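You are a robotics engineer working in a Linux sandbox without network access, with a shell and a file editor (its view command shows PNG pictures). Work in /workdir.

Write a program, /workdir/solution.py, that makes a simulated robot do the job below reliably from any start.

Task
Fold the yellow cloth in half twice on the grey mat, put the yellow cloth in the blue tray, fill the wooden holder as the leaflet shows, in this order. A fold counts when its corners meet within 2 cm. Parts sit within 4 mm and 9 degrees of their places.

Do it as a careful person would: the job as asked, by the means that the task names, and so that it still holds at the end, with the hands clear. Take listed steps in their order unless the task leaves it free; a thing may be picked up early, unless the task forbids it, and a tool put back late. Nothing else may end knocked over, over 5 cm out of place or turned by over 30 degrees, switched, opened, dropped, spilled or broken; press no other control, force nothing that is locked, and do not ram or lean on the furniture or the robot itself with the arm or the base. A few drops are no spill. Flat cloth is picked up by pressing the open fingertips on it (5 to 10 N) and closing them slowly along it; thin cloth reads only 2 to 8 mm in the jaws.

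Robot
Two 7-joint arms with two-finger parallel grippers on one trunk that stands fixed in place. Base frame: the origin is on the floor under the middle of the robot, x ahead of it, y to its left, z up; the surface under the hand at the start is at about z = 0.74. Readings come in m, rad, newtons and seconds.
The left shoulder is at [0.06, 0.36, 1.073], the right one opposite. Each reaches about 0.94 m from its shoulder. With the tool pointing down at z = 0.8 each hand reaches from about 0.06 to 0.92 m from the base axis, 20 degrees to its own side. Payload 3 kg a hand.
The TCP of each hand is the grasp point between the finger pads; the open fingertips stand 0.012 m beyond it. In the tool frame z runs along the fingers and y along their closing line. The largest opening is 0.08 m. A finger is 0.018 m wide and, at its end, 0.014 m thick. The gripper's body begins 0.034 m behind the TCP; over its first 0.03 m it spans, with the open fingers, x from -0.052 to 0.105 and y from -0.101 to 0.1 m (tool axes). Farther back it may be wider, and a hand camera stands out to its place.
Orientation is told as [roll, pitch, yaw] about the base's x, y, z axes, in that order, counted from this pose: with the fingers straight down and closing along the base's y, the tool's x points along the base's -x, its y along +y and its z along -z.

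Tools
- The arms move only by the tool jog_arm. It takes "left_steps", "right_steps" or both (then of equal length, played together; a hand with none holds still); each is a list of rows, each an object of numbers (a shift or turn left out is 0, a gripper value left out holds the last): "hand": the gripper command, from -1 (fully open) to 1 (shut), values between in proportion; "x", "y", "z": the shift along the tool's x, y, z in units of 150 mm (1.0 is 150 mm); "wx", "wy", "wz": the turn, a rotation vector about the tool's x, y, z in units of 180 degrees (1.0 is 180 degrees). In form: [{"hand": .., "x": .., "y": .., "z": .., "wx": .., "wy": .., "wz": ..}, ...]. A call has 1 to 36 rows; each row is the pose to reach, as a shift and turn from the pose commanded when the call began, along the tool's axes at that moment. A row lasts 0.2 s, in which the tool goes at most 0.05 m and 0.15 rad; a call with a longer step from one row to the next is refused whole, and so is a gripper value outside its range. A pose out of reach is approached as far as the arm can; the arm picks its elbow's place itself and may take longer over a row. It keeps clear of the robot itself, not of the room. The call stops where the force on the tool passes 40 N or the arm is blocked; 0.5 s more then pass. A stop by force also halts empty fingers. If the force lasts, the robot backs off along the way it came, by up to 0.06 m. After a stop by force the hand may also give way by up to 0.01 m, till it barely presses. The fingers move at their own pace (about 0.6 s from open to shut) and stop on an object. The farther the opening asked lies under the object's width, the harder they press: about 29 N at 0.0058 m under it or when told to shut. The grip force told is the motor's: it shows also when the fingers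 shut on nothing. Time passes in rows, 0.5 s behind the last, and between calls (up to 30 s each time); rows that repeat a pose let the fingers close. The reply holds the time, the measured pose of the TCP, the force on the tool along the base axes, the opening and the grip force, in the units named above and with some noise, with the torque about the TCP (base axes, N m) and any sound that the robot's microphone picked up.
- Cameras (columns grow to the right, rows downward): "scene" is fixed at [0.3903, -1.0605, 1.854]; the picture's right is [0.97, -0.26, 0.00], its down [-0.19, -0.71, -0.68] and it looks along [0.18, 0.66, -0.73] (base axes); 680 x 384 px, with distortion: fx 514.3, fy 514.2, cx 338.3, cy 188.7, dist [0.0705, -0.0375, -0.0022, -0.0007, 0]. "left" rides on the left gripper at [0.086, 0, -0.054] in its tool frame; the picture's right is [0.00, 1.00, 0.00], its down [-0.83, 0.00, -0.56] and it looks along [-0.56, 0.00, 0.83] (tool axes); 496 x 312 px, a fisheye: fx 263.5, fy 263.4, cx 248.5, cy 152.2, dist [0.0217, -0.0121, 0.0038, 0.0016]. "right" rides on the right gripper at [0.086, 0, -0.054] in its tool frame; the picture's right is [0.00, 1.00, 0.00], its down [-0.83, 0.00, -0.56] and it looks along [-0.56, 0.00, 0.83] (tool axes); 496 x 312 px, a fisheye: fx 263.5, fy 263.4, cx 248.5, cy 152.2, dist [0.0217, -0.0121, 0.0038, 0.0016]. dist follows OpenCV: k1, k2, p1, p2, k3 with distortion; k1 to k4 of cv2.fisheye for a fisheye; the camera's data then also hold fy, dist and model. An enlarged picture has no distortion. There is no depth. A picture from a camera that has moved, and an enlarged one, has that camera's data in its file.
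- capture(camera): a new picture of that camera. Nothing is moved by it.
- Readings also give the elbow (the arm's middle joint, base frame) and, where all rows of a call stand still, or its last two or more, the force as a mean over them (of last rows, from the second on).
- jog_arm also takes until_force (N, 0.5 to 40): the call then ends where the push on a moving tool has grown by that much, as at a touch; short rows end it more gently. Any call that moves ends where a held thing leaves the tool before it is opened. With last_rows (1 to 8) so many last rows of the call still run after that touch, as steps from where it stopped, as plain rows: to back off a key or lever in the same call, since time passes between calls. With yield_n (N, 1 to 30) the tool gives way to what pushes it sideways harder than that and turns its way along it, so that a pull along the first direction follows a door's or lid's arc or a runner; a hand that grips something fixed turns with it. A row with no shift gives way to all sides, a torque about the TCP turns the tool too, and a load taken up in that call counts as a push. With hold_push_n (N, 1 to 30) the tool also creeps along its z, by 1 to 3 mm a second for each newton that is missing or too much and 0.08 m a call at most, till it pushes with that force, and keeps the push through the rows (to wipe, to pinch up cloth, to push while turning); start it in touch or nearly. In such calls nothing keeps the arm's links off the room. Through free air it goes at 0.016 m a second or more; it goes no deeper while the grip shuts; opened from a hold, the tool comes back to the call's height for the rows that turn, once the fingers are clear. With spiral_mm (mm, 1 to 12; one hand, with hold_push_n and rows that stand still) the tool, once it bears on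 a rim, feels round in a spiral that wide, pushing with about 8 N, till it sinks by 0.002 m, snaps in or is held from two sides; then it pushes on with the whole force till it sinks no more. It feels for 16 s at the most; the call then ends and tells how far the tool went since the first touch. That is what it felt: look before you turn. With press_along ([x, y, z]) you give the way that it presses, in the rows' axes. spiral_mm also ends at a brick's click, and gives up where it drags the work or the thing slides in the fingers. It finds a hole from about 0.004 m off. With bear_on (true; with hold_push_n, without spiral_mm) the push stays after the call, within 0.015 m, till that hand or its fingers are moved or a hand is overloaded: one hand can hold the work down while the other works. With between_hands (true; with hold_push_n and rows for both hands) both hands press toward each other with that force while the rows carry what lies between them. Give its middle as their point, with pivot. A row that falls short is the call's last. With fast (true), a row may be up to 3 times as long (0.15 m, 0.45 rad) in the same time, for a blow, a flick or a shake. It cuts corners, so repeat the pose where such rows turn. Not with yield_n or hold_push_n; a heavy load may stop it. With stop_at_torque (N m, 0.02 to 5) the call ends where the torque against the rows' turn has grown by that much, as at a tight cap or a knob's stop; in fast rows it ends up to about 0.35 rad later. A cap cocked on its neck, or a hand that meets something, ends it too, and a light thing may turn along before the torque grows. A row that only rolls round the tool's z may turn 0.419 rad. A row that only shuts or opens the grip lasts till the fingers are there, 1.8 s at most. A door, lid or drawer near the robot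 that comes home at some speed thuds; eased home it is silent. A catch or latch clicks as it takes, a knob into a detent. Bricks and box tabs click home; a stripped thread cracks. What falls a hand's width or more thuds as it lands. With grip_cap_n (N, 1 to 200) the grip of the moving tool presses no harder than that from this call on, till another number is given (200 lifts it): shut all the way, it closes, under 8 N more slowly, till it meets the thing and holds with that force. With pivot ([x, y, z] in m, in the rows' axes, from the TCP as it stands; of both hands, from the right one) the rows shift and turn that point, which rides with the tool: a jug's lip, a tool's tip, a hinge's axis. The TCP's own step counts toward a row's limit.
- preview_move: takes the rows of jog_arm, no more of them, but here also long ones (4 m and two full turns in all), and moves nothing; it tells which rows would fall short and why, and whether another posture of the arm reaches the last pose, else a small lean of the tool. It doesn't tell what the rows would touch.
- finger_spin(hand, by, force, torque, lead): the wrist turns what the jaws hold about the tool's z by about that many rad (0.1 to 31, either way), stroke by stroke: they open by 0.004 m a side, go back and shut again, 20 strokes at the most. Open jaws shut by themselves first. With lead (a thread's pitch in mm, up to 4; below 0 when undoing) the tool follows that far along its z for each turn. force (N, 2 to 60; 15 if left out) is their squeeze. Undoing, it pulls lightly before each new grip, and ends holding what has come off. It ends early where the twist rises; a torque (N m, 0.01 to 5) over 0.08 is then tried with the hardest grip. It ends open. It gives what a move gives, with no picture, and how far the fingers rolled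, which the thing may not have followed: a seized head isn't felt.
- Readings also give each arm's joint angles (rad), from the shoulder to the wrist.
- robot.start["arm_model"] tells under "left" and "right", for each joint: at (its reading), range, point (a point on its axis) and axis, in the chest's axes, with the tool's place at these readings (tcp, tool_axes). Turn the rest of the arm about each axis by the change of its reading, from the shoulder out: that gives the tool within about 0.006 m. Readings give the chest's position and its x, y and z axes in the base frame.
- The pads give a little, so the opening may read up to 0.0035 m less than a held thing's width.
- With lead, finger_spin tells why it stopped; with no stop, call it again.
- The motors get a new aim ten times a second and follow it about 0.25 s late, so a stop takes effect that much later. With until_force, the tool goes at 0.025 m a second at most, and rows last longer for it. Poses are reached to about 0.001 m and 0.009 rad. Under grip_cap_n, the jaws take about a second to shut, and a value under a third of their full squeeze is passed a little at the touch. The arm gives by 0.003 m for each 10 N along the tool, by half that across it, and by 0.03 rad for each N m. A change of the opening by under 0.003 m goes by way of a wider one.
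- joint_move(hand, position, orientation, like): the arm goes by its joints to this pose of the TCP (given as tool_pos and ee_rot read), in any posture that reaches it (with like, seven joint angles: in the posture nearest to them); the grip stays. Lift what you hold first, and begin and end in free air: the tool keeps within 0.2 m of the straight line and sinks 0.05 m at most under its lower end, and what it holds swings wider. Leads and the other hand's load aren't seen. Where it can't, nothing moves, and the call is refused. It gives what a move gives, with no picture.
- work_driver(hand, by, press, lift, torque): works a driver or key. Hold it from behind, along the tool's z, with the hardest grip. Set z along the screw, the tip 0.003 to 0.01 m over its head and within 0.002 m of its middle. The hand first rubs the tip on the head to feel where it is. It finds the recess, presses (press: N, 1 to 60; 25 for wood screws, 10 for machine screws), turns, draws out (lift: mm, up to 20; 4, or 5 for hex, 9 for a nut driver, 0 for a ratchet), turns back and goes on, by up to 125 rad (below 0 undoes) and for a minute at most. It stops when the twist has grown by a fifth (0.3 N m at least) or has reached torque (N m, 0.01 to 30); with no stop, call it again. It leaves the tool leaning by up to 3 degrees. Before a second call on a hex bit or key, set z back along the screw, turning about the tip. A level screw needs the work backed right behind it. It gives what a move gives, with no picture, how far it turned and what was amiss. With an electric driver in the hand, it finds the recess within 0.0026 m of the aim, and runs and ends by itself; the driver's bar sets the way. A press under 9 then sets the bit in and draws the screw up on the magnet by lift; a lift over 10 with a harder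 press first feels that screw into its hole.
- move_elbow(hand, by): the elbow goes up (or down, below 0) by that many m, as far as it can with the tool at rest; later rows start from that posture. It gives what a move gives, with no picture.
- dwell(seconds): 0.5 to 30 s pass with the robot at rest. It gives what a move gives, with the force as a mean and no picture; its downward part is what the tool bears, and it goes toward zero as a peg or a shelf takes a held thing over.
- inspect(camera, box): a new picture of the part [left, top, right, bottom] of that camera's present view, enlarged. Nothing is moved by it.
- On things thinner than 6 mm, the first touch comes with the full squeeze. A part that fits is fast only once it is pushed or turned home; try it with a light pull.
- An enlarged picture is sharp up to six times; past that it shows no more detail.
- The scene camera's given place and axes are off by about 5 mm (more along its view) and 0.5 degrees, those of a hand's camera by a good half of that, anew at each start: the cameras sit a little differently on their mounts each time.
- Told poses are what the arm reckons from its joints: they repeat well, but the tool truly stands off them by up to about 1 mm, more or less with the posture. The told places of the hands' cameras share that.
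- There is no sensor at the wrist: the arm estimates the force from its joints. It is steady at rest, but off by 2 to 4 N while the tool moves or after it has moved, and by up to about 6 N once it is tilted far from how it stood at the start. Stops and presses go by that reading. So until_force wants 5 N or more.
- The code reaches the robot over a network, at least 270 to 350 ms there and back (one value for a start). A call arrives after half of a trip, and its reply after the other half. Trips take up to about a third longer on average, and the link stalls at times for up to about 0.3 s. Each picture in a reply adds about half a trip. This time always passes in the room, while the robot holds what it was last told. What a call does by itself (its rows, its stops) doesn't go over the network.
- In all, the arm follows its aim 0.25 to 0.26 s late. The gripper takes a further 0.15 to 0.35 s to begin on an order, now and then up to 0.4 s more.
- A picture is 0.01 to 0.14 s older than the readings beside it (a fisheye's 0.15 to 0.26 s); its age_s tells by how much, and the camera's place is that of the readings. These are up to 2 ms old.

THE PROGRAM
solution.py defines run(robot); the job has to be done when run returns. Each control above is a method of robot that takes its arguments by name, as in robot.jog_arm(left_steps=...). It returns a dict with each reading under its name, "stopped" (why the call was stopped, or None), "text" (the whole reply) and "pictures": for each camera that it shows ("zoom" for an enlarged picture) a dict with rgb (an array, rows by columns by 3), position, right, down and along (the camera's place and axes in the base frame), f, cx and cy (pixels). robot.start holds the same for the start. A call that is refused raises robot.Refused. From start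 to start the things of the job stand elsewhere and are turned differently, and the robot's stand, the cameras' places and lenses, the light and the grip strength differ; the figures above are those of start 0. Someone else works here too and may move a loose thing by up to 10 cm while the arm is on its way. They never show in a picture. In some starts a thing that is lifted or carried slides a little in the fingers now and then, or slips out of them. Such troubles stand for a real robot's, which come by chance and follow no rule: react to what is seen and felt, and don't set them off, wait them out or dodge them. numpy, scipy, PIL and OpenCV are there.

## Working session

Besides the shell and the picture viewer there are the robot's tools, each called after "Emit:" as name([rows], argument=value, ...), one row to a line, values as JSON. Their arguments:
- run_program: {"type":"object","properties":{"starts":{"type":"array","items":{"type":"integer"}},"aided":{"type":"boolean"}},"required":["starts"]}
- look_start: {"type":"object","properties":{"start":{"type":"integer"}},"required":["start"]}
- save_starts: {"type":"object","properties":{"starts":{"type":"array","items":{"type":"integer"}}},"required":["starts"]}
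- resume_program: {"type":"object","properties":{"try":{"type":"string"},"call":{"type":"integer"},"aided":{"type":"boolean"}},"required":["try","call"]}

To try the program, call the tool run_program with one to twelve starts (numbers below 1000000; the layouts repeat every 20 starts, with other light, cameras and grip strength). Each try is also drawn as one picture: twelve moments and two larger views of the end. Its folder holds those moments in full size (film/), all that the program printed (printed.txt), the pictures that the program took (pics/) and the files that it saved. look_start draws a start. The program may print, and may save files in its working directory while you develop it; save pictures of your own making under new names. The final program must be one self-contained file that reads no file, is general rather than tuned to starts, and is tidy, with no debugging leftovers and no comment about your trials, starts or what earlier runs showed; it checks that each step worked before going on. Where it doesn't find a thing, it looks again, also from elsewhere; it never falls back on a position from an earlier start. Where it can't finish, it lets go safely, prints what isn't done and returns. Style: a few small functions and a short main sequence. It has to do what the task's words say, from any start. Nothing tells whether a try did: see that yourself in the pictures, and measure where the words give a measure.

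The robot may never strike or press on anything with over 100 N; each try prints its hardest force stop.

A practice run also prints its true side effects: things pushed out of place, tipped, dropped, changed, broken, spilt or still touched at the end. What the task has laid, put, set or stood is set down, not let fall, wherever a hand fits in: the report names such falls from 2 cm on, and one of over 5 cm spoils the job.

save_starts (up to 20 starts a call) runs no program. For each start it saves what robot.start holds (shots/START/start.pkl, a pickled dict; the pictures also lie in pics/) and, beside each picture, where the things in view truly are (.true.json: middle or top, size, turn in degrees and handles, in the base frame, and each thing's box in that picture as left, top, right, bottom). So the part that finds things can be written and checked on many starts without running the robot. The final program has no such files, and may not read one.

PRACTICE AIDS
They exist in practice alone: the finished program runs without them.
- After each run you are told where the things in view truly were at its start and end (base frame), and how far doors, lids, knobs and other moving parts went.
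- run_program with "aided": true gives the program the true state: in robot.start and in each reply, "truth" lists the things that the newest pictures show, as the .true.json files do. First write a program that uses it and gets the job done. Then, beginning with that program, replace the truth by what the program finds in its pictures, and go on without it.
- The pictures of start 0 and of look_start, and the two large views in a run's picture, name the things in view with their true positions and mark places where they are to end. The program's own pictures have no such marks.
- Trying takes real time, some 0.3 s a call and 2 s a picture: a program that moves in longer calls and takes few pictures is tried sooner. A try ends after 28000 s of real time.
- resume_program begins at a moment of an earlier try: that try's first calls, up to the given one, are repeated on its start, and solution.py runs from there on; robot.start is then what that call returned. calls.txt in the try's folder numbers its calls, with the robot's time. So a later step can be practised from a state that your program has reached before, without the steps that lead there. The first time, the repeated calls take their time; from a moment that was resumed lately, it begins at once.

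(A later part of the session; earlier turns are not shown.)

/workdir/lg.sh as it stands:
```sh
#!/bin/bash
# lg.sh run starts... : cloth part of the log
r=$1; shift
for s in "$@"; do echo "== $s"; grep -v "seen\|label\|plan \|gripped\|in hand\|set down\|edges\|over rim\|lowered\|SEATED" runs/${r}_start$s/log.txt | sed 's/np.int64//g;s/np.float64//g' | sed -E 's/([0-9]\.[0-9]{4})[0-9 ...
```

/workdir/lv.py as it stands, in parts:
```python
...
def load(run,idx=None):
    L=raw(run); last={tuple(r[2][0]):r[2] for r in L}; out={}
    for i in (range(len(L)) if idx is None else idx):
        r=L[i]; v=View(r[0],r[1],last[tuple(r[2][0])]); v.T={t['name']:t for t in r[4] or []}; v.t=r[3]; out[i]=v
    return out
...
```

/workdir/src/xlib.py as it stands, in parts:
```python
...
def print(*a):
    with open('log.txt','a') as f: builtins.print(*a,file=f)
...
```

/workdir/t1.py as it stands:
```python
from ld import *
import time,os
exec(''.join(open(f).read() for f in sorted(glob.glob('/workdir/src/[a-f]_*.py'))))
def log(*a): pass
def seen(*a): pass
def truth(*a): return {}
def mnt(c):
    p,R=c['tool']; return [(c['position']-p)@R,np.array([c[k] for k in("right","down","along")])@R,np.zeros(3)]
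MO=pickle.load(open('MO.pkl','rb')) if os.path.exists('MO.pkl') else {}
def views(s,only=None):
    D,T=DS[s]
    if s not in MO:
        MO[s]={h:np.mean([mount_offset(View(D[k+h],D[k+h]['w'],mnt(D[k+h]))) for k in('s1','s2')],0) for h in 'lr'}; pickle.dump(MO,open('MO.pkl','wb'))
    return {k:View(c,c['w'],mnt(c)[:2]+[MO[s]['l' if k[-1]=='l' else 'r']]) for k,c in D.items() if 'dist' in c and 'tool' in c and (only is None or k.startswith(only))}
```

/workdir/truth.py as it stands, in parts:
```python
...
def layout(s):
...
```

```bash
cd /workdir && ls runs/018_start2030 runs/018_start2030/film; W=220 ./lg.sh 018 2030; cat mont.py lv.py; python3 - <<'E'
import pickle,numpy as np
np.set_printoptions(precision=3,suppress=True,linewidth=200)
import glob
s=pickle.load(open(sorted(glob.glob('shots/*/start.pkl'))[0],'rb'))
print(s.keys())
for h in ('left','right'):
    m=s['arm_model'][h]; print(m)
E
```

```text
runs/018_start2030:
calls.txt
film
film.png
log.txt
pics
printed.txt
solution.py
views.pkl

runs/018_start2030/film:
00_0s.png
01_14s.png
02_31s.png
03_47s.png
04_61s.png
05_74s.png
06_82s.png
07_95s.png
08_109s.png
09_124s.png
10_142s.png
11_159s.png
== 2030
[1 v-1] VAR {'lean': (16), 'inset': (0.025), 'reach': 0.03}
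[23 v6] LOOK [0.226 0.184] 0.0271 | 543,35,1 598,2,1 456,-66,1 435,106,1 top 56 open 0.31 d 64 129 193
[61 v10] LOOK [0.225 0.184] 0.0269 | 543,35,1 598,2,1 456,-66,1 435,106,1 top 56 open 0.31 d 64 129 193
[67 v11] edge off -0.0009 1.0
[75 v11] PINCH left 1 0.0029 0.7536 | 543,35,1 598,2,1 456,-66,1 459,73,18 top 55 open 0.29 d 64 94 157
[82 v13] edge off 0.0030 1.0
[90 v13] PINCH right 1 0.0019 0.7538 | 528,51,3 631,16,10 485,-60,39 435,118,28 top 67 open 0.35 d 109 117 222
[97 v14] span 0.2262 | 473,227,93 492,-43,84 487,-43,371 499,206,347 top 371 open 0.11 d 250 256 388
[103 v14] SHORT {'left': array([  0.57  ,   0.2031,   0.92  , -90.    ,   0.    ,   0.    ,   0.    ]), 'right': array([ 0.57  , -0.0231,  0.92  , 90.    ,  0.    ,  0.    ,  0.    ])} [array([  0.5078,   0.2034,   0.920
[103 v16] drawn 0.0414 | 368,233,-39 367,-53,-39 508,-38,191 509,201,168 top 191 open 0.52 d 240 252 382
[106 v18] drawn -0.0515 | 476,237,1 472,-50,11 557,-39,233 569,201,209 top 233 open 0.37 d 231 238 370
[118 v19] LOOK [0.306 0.196] 0.0573 | 477,238,1 472,-50,11 621,-57,11 643,215,5 top 30 open 0.67 d 149 168 328
[123 v20] edge off -0.0009 1.0
[130 v20] PINCH left 1 0.0026 0.7531 | 507,238,19 471,-48,11 621,-57,11 642,215,5 top 32 open 0.63 d 138 150 316
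[135 v22] edge off -0.0039 1.0
[141 v22] STOP stopped in row 6 (right hand): the arm was blocked (arm near the other arm); the commanded pose is now the measured one
[142 v22] PINCH right 1 0.0074 0.7538 | 507,238,19 495,-49,22 617,-56,10 642,215,5 top 35 open 0.61 d 123 138 314
[152 v23] SHORT {'left': array([  0.57  ,   0.2088,   0.92  , -90.    ,   0.    ,   0.    ,   0.    ]), 'right': array([ 0.57  , -0.0288,  0.92  , 90.    ,  0.    ,  0.    ,  0.    ])} [array([  0.5701,   0.2086,   0.919
[152 v25] drawn 0.0744 | 567,237,169 411,250,11 392,219,-84 376,245,0 top 181 open 0.24 d 37 89 308
[155 v27] drawn 0.0159 | 568,238,244 537,240,23 403,234,1 507,235,1 top 257 open 0.18 d 38 104 294
[157 v29] drawn -0.0005 | 569,238,259 547,247,37 412,230,1 527,230,4 top 272 open 0.16 d 42 115 302
[157 v29] hem [array([0.4205, 0.233 ]), array([0.4775, 0.125 ])]
[157 v29] TROUBLE the hem does not lie straight
import sys,cv2,numpy as np
def mont(ims,cols,scale=1.0,labels=None):
    ims=[cv2.resize(i,None,fx=scale,fy=scale,interpolation=cv2.INTER_AREA if scale<1 else cv2.INTER_CUBIC) for i in ims]
    h=max(i.shape[0] for i in ims); w=max(i.shape[1] for i in ims)
    rows=(len(ims)+cols-1)//cols
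    o=np.zeros((rows*h,cols*w,3),np.uint8)
    for k,i in enumerate(ims):
        if i.ndim==2: i=cv2.cvtColor(i,cv2.COLOR_GRAY2BGR)
        i=i.copy()
        if labels: cv2.putText(i,str(labels[k]),(4,16),0,0.55,(0,0,255),2)
        o[k//cols*h:k//cols*h+i.shape[0],k%cols*w:k%cols*w+i.shape[1]]=i
    return o
if __name__=='__main__':
    out,cols,scale=sys.argv[1],int(sys.argv[2]),float(sys.argv[3])
    fs=sys.argv[4:]
    cv2.imwrite(out,mont([cv2.imread(f) for f in fs],cols,scale,[ '/'.join([f.split('/')[-3] if f.count('/')>1 else '',f.split('/')[-1][:-4]]) for f in fs]))
import pickle,glob,cv2,numpy as np,time,sys
from mont import mont
exec(''.join(open(f).read() for f in sorted(glob.glob('/workdir/src/[a-f]_*.py'))))
np.set_printoptions(precision=4,suppress=True,linewidth=200)
def log(cell,*a): pass
def seen(*a): pass
def truth(*a): return {}
def raw(run):
    f=open(glob.glob(f'/workdir/runs/{run}/views.pkl')[0],'rb'); L=[]
    while True:
        try: L.append(pickle.load(f))
        except EOFError: return L
def load(run,idx=None):
    L=raw(run); last={tuple(r[2][0]):r[2] for r in L}; out={}
    for i in (range(len(L)) if idx is None else idx):
        r=L[i]; v=View(r[0],r[1],last[tuple(r[2][0])]); v.T={t['name']:t for t in r[4] or []}; v.t=r[3]; out[i]=v
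    return out
def bgr(v): return cv2.cvtColor(v.lens['rgb'],cv2.COLOR_RGB2BGR)
def draw(im,v,thing,place,col=(255,0,255)):
    for _,p in thing.solids: cv2.polylines(im,[cv2.convexHull((v.pixels(placed(p,place))*16).round().astype(np.int32))],True,col,1,cv2.LINE_AA,4)
    return im
def shade(v):
    im=bgr(v); e=cv2.Canny((v.tones['clear']*255).astype(np.uint8),50,100); im[e>0]=(0,255,0); return im
if __name__=='__main__':
    ims=[];lab=[]
    for a in sys.argv[2:]:
        run,idx=a.split(':'); run=run.replace('/','_start')
        for i,v in load(run,[int(k) for k in idx.split(',')]).items(): ims.append(bgr(v)); lab.append(f'{a.split(":")[0]} v{i}')
    c=int(sys.argv[1]); cv2.imwrite('v/a.png',mont(ims,c,min(1,3.2/c),lab))
dict_keys(['stopped', 'text', 't', 'left_tool_pos', 'left_ee_rot', 'left_ft_force', 'left_torque', 'left_width', 'left_grip_force', 'left_joint angles', 'left_elbow', 'right_tool_pos', 'right_ee_rot', 'right_ft_force', 'right_torque', 'right_width', 'right_grip_force', 'right_joint angles', 'right_elbow', 'chest position', 'chest axes', 'pictures', 'arm_model'])
{'at': [-0.15324, -0.12287, 0.73793, 2.23891, 0.09687, 0.99606, 0.52691], 'range': [[-2.86234, 2.86234], [-1.72788, 1.72788], [-2.86234, 2.86234], [0.10472, 3.03687], [-2.86234, 2.86234], [-0.57596, 3.12414], [-3.64774, 2.07694]], 'point': [[0.06, 0.36, 0.0], [0.06, 0.36, 0.0], [0.0217, 0.3541, 0.3136], [0.0901, 0.3085, 0.3211], [0.4031, 0.1169, 0.1812], [0.4031, 0.1169, 0.1812], [0.4791, 0.0726, 0.0742]], 'axis': [[0.0, 0.0, -1.0], [-0.1526, 0.9883, 0.0], [0.1211, 0.0187, -0.9925], [0.5469, 0.8331, 0.0824], [-0.7252, 0.4223, 0.5438], [0.5039, 0.8638, 0.0012], [-0.0005, -0.0011, 1.0]], 'slides': [False, False, False, False, False, False, False], 'tcp': [0.4792, 0.0727, -0.0258], 'tool_axes':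 [[-1.0, 0.0013, -0.0005], [0.0013, 1.0, 0.0011], [0.0005, 0.0011, -1.0]]}
{'at': [0.11135, -0.25761, 0.09547, 2.58955, 0.03351, 0.80948, 0.18099], 'range': [[-2.86234, 2.86234], [-1.72788, 1.72788], [-2.86234, 2.86234], [0.10472, 3.03687], [-2.86234, 2.86234], [-0.57596, 3.12414], [-3.64774, 2.07694]], 'point': [[0.06, -0.36, 0.0], [0.06, -0.36, 0.0], [-0.02, -0.3689, 0.3056], [0.058, -0.3523, 0.3265], [0.3868, -0.2895, 0.121], [0.3868, -0.2895, 0.121], [0.4733, -0.2737, 0.014]], 'axis': [[0.0, 0.0, 1.0], [-0.1111, 0.9938, 0.0], [-0.2532, -0.0283, 0.967], [-0.2022, 0.9791, -0.0243], [0.7117, 0.1298, -0.6904], [-0.1796, 0.9837, -0.0001], [-0.0007, -0.0002, -1.0]], 'slides': [False, False, False, False, False, False, False], 'tcp': [0.4733, -0.2738, -0.086], 'tool_axes': [[-1.0, 0.0005, 0.0007], [0.0005, 1.0, -0.0002], [-0.0007, -0.0002, -1.0]]}
```

```bash
cd /workdir && python3 mont.py v/a.png 2 1 runs/018_start2030/film/{03_47s,05_74s,09_124s,10_142s}.png; grep SHORT runs/018_start2030/log.txt | cut -c200-700
```

```text
78,   0.2034,   0.9205, -89.6447,   5.1135,  -3.0664,   0.    ]), array([ 0.5213, -0.0236,  0.9196, 90.1828, -0.2856, -0.2874,  0.    ])] l's z of: [3.142, -4.189] right joints allow a turn about the tool's z of: [2.967, -3.316] chest position: [-0.0, 0.0001, 1.0731] chest axes: [[1.0, 0.0, 0.0001], [0.0, 1.0, 0.0], [-0.0001, 0.0, 1.0]]
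01,   0.2086,   0.9194, -89.8971,  -0.2865,  -0.0005,   0.    ]), array([ 0.5482, -0.0281,  0.9202, 90.0117, -0.    ,  0.1719,  0.    ])] 0.0] right joints allow a turn about the tool's z of: [0.175, -2.443] chest position: [-0.0, -0.0, 1.0731] chest axes: [[1.0, 0.0, 0.0001], [0.0, 1.0, 0.0001], [-0.0001, -0.0001, 1.0]] stops so far: 1
```

View /workdir/v/a.png

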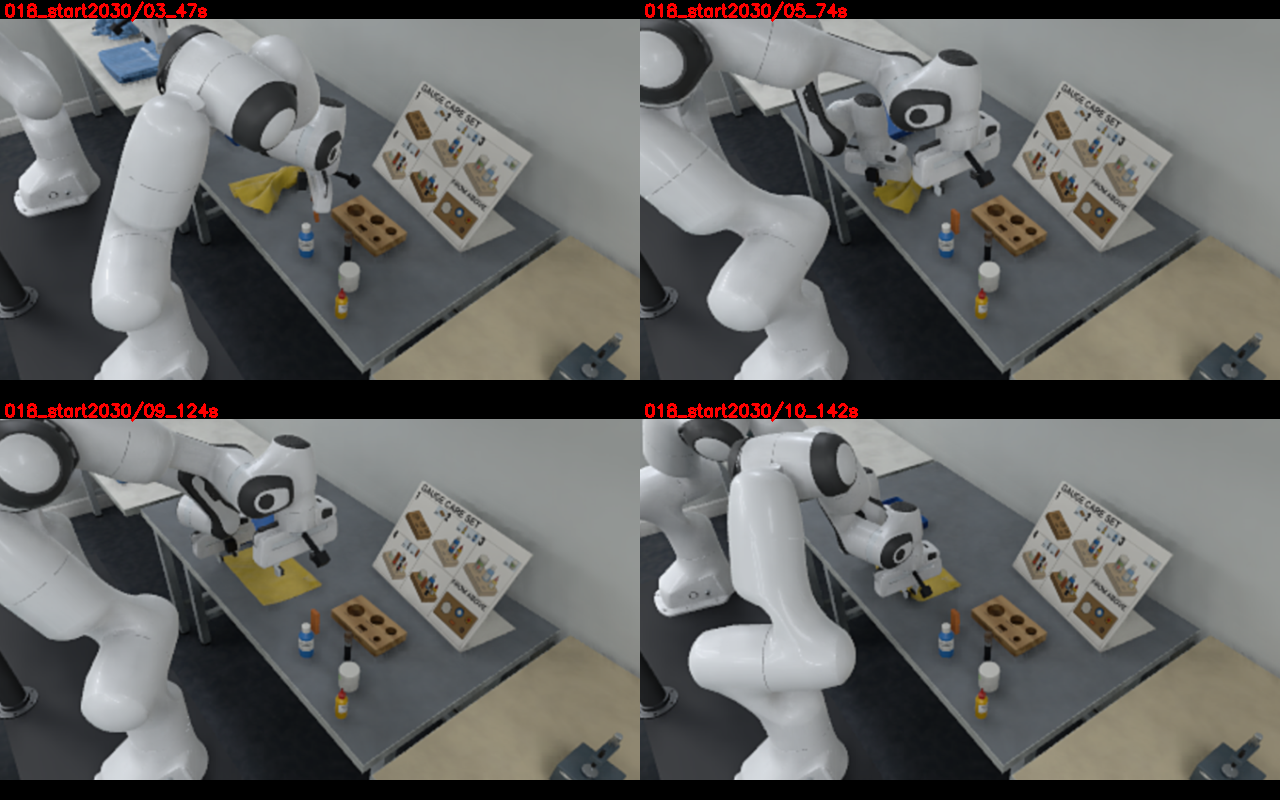

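```bash
cd /workdir && cat t7.py && python3 t7.py 2>&1 | cut -c1-200 | tail -22; cat truth.py | head -30
```

```text
exec(open("t1.py").read())
from truth import layout
for s in range(20):
    T=layout(s); c=Cell.__new__(Cell); m=T['grey mat']['top']; c.front=m[0]-.353; c.right_end=m[1]-.64
    c.parts=make_parts(); c.holder=make_box("wooden holder","wood",.11,.19,360); c.tray=make_box("t","blue",.213,.213,90); c.leaflet=make_leaflet(); c.things=c.parts+[c.holder,c.tray,c.leaflet]
    for p in c.parts: p.place=vec(T[p.name]['centre'],T[p.name]['yaw']+90,0,0)
    c.holder.place=vec(T['wooden holder']['centre'],0,0,0); c.tray.place=vec(T['cloth tray']['top'][:2],.754,T['cloth tray']['yaw'],0,0)
    c.cloth=np.array(T['yellow cloth']['own_corners'])[:,:2]; out=[]
    park=lambda *a:0; locate=lambda *a:0; pick=lambda *a:1
    def set_down(cell,part,hold,goal):
        part.place=vec(goal[:3],goal[3]+goal[5],0,0); out.append((part.name[:3],np.round(goal[:2],2).tolist(),round(float(cKDTree(cell.obstacles(part)[:,:2]).query(goal[:2])[0]-part.radius),3)))
    t=time.time()
    try: clear_lane(c)
    except Trouble as e: out.append(e)
    print(s,round(c.lane,3),out,round(time.time()-t,1))
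0 0.09 [('cle', [0.51, -0.19], 0.062), ('deb', [0.59, -0.17], 0.051)] 1.9
1 0.085 [('fin', [0.77, -0.46], 0.06), ('oil', [0.62, -0.18], 0.06)] 2.8
2 0.1 [] 0.0
3 0.095 [('cle', [0.64, -0.43], 0.06), ('oil', [0.73, -0.45], 0.061)] 3.2
4 0.12 [('deb', [0.73, -0.24], 0.056)] 0.1
5 -0.015 [('cle', [0.7, -0.46], 0.063), ('oil', [0.63, -0.32], 0.053), ('deb', [0.8, -0.45], 0.062)] 3.2
6 0.025 [('cle', [0.57, -0.34], 0.063), ('fin', [0.58, -0.45], 0.064), ('dus', [0.52, -0.24], 0.062)] 3.8
7 0.135 [] 0.0
8 0.045 [('cle', [0.67, -0.43], 0.062)] 1.2
9 -0.01 [('oil', [0.6, -0.27], 0.061), ('fin', [0.73, -0.51], 0.063)] 3.0
10 0.09 [('deb', [0.53, -0.19], 0.06)] 0.2
11 0.075 [('cle', [0.68, -0.45], 0.06)] 1.6
12 0.005 [('oil', [0.59, -0.26], 0.1), ('cle', [0.57, -0.35], 0.06), ('deb', [0.65, -0.5], 0.063)] 3.1
13 0.055 [('cle', [0.72, -0.45], 0.063)] 1.5
14 0.055 [('fin', [0.7, -0.51], 0.06)] 1.4
15 0.02 [('cle', [0.62, -0.25], 0.065), ('deb', [0.63, -0.35], 0.06), ('dus', [0.59, -0.43], 0.066)] 2.8
16 0.03 [('cle', [0.54, -0.36], 0.06)] 1.7
17 0.04 [('cle', [0.54, -0.47], 0.06), ('deb', [0.64, -0.51], 0.061)] 1.4
18 0.14 [('deb', [0.68, -0.22], 0.056), ('cle', [0.69, -0.33], 0.063)] 1.4
19 0.12 [('fin', [0.7, -0.42], 0.06)] 1.6
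import pickle,json,glob,re
def layout(s):
    T={}
    for d in glob.glob('/workdir/shots/*'):
        if int(d.split('/')[-1])%20==s%20:
            for f in glob.glob(d+'/pics/*.true.json'):
                for t in json.load(open(f))['things']: T[t['name']]=t
    m=T['grey mat']['top']
    T.setdefault('wooden holder',{'centre':[m[0]-.075,m[1]-.33,.754],'yaw':-90})
    return T
```

```bash
cd /workdir && python3 - <<'E'
from truth import layout
import numpy as np
L=[.09,.085,.1,.095,.12,-.015,.025,.135,.045,-.01,.09,.075,.005,.055,.055,.02,.03,.04,.14,.12]
for s in range(20):
    T=layout(s); m=T['grey mat']['top']; f=m[0]-.353; t=T['cloth tray']
    print(s,'front %.3f lane %.3f'%(f,L[s]),'tray',np.round(np.array(t['top'][:2])-(f,L[s]),3),round(t['yaw']),'holder',np.round(np.array(T['wooden holder']['centre'][:2])-(f,L[s]),3),'land %.3f'%np.hypot(f+.09-.06,.36-L[s]+.12),'traydist %.3f'%np.hypot(t['top'][0]-.06,t['top'][1]-.36))
E
```

```text
0 front 0.427 lane 0.090 tray [0.164 0.303] -106 holder [ 0.278 -0.375] land 0.601 traydist 0.532
1 front 0.477 lane 0.085 tray [0.332 0.286] -60 holder [ 0.278 -0.37 ] land 0.643 traydist 0.749
2 front 0.577 lane 0.100 tray [0.207 0.311] -67 holder [ 0.278 -0.335] land 0.716 traydist 0.726
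3 front 0.527 lane 0.095 tray [0.318 0.268] -110 holder [ 0.278 -0.38 ] land 0.677 traydist 0.785
4 front 0.577 lane 0.120 tray [0.21 0.28] -93 holder [ 0.278 -0.355] land 0.706 traydist 0.728
5 front 0.477 lane -0.015 tray [0.317 0.28 ] -90 holder [ 0.278 -0.27 ] land 0.709 traydist 0.740
6 front 0.427 lane 0.025 tray [0.178 0.316] -59 holder [ 0.278 -0.31 ] land 0.645 traydist 0.545
7 front 0.527 lane 0.135 tray [0.301 0.28 ] -122 holder [ 0.278 -0.42 ] land 0.655 traydist 0.770
8 front 0.527 lane 0.045 tray [0.329 0.264] -110 holder [ 0.278 -0.38 ] land 0.707 traydist 0.798
9 front 0.527 lane -0.010 tray [0.319 0.268] -127 holder [ 0.278 -0.325] land 0.742 traydist 0.793
10 front 0.377 lane 0.090 tray [0.276 0.281] -89 holder [ 0.278 -0.375] land 0.564 traydist 0.593
11 front 0.477 lane 0.075 tray [0.231 0.315] -66 holder [ 0.278 -0.36 ] land 0.649 traydist 0.649
12 front 0.477 lane 0.005 tray [0.296 0.281] -117 holder [ 0.278 -0.34 ] land 0.695 traydist 0.717
13 front 0.527 lane 0.055 tray [0.211 0.312] -68 holder [ 0.278 -0.34 ] land 0.701 traydist 0.678
14 front 0.427 lane 0.055 tray [0.186 0.319] -119 holder [ 0.278 -0.39 ] land 0.624 traydist 0.553
15 front 0.477 lane 0.020 tray [0.25  0.311] -121 holder [ 0.278 -0.305] land 0.685 traydist 0.668
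16 front 0.427 lane 0.030 tray [0.203 0.297] -78 holder [ 0.278 -0.365] land 0.641 traydist 0.571
17 front 0.427 lane 0.040 tray [0.303 0.275] -117 holder [ 0.278 -0.375] land 0.634 traydist 0.672
18 front 0.527 lane 0.140 tray [0.233 0.364] -71 holder [ 0.278 -0.325] land 0.653 traydist 0.715
19 front 0.477 lane 0.120 tray [0.132 0.279] -90 holder [ 0.278 -0.355] land 0.622 traydist 0.550
```

```bash
cd /workdir && for s in 2020 2022 2024 2027 2030 2033 2036 2039; do W=130 ./lg.sh 018 $s | grep -m1 -B2 -A3 "PINCH left" | grep -v "^--" ; echo; done; python3 lv.py 3 018/2020:$(grep -m1 "PINCH left" runs/018_start2020/log.txt | sed -E 's/.* v([0-9]+)\].*/\1/' | awk '{print $1-1","$1","$1+2}') 018/2036:$(grep -m1 "PINCH left" runs/018_start2036/log.txt | sed -E 's/.* v([0-9]+)\].*/\1/' | awk '{print $1-1","$1","$1+2}')
```

```text
[85 v13] LOOK [0.185 0.225] 0.0234 | 652,120,1 682,60,1 520,56,1 588,225,3 top 48 open 0.27 d 67 123 190
[92 v14] edge off 0.0040 1.0
[100 v14] PINCH left 1 0.0043 0.7549 | 652,120,1 682,60,1 520,56,1 579,214,2 top 51 open 0.24 d 67 119 185
[106 v16] edge off -0.025 0.0
[106 v16] TROUBLE the cloth's edge is not where it was

[25 v7] LOOK [0.198 0.235] 0.0303 | 789,141,5 832,84,1 676,83,1 699,249,2 top 59 open 0.34 d 72 127 212
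[34 v8] edge off 2.0816e-17 1.0
[42 v8] PINCH left 1 0.0025 0.753 | 789,141,5 832,84,1 676,83,1 713,211,15 top 59 open 0.33 d 72 104 175
[48 v10] edge off 0.0040 1.0
[56 v10] PINCH right 1 0.0029 0.754 | 784,151,1 858,90,16 690,87,26 699,247,30 top 66 open 0.33 d 97 116 224
[62 v11] span 0.2149 | 677,241,99 670,-37,88 693,-4,358 693,209,348 top 372 open 0.07 d 213 252 359

[62 v10] LOOK [0.195 0.198] 0.0249 | 798,121,3 859,69,1 714,2,1 701,204,1 top 60 open 0.32 d 80 128 208
[70 v11] edge off 0.0010 1.0
[78 v11] PINCH left 1 0.0029 0.7531 | 803,127,4 859,69,1 714,2,1 718,167,21 top 58 open 0.3 d 81 95 173
[85 v13] edge off 0.0060 1.0
[93 v13] PINCH right 1 0.0023 0.755 | 799,157,3 863,75,10 746,37,14 703,200,36 top 62 open 0.32 d 104 110 205
[100 v14] span 0.2516 | 668,256,92 684,-4,83 694,-18,345 694,247,354 top 370 open 0.08 d 261 263 374

[24 v7] LOOK [0.162 0.231] 0.0256 | 720,129,3 766,77,1 625,44,1 611,206,2 top 59 open 0.29 d 69 127 202
[31 v8] edge off 2.0816e-17 1.0
[39 v8] PINCH left 1 0.0026 0.754 | 720,129,4 766,77,1 625,44,1 632,172,21 top 59 open 0.27 d 69 99 165
[44 v10] edge off 0.0150 1.0
[53 v10] PINCH right 1 0.0096 0.7535 | 704,142,1 789,90,9 659,68,16 612,245,34 top 55 open 0.35 d 88 100 237
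[60 v11] span 0.2502 | 629,265,85 641,-6,96 644,-13,350 645,263,353 top 366 open 0.09 d 254 268 384

[61 v10] LOOK [0.225 0.184] 0.0269 | 543,35,1 598,2,1 456,-66,1 435,106,1 top 56 open 0.31 d 64 129 193
[67 v11] edge off -0.0009 1.0
[75 v11] PINCH left 1 0.0029 0.7536 | 543,35,1 598,2,1 456,-66,1 459,73,18 top 55 open 0.29 d 64 94 157
[82 v13] edge off 0.0030 1.0
[90 v13] PINCH right 1 0.0019 0.7538 | 528,51,3 631,16,10 485,-60,39 435,118,28 top 67 open 0.35 d 109 117 222
[97 v14] span 0.2262 | 473,227,93 492,-43,84 487,-43,371 499,206,347 top 371 open 0.11 d 250 256 388

[62 v10] LOOK [0.211 0.217] 0.0295 | 720,73,1 754,10,1 593,-29,1 623,179,1 top 52 open 0.35 d 72 144 214
[70 v11] edge off 2.0816e-17 1.0
[79 v11] PINCH left 1 0.0027 0.7533 | 720,73,1 754,10,1 593,-29,1 636,141,16 top 52 open 0.32 d 72 109 177
[85 v13] edge off 0.0050 1.0
[93 v13] PINCH right 1 0.0027 0.7537 | 715,75,1 756,10,1 635,-9,26 625,175,28 top 64 open 0.34 d 77 119 212
[101 v14] span 0.2557 | 635,193,90 637,-76,106 646,-80,358 645,190,347 top 372 open 0.09 d 252 257 383

[62 v10] LOOK [0.22  0.184] 0.0253 | 604,8,1 661,-28,1 534,-109,1 497,73,2 top 53 open 0.29 d 67 125 193
[69 v11] edge off 2.0816e-17 1.0
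[78 v11] PINCH left 1 0.0028 0.7545 | 604,8,1 661,-28,1 534,-109,1 521,42,23 top 52 open 0.27 d 67 92 158
[85 v13] edge off -0.025 0.0
[85 v13] TROUBLE the cloth's edge is not where it was

[67 v14] LOOK [0.215 0.198] 0.0268 | 673,147,1 726,101,1 581,62,1 579,250,2 top 59 open 0.31 d 70 125 209
[74 v15] edge off 2.0816e-17 1.0
[82 v15] PINCH left 1 0.003 0.7535 | 673,146,1 726,101,1 581,62,1 597,213,22 top 59 open 0.29 d 70 103 172
[89 v17] edge off 0.0090 1.0
[98 v17] PINCH right 1 0.0025 0.7534 | 658,152,1 729,102,2 606,89,30 579,248,36 top 57 open 0.32 d 87 87 212
[106 v18] span 0.2463 | 586,259,84 585,-18,90 595,-6,361 595,247,354 top 371 open 0.08 d 253 270 383
```

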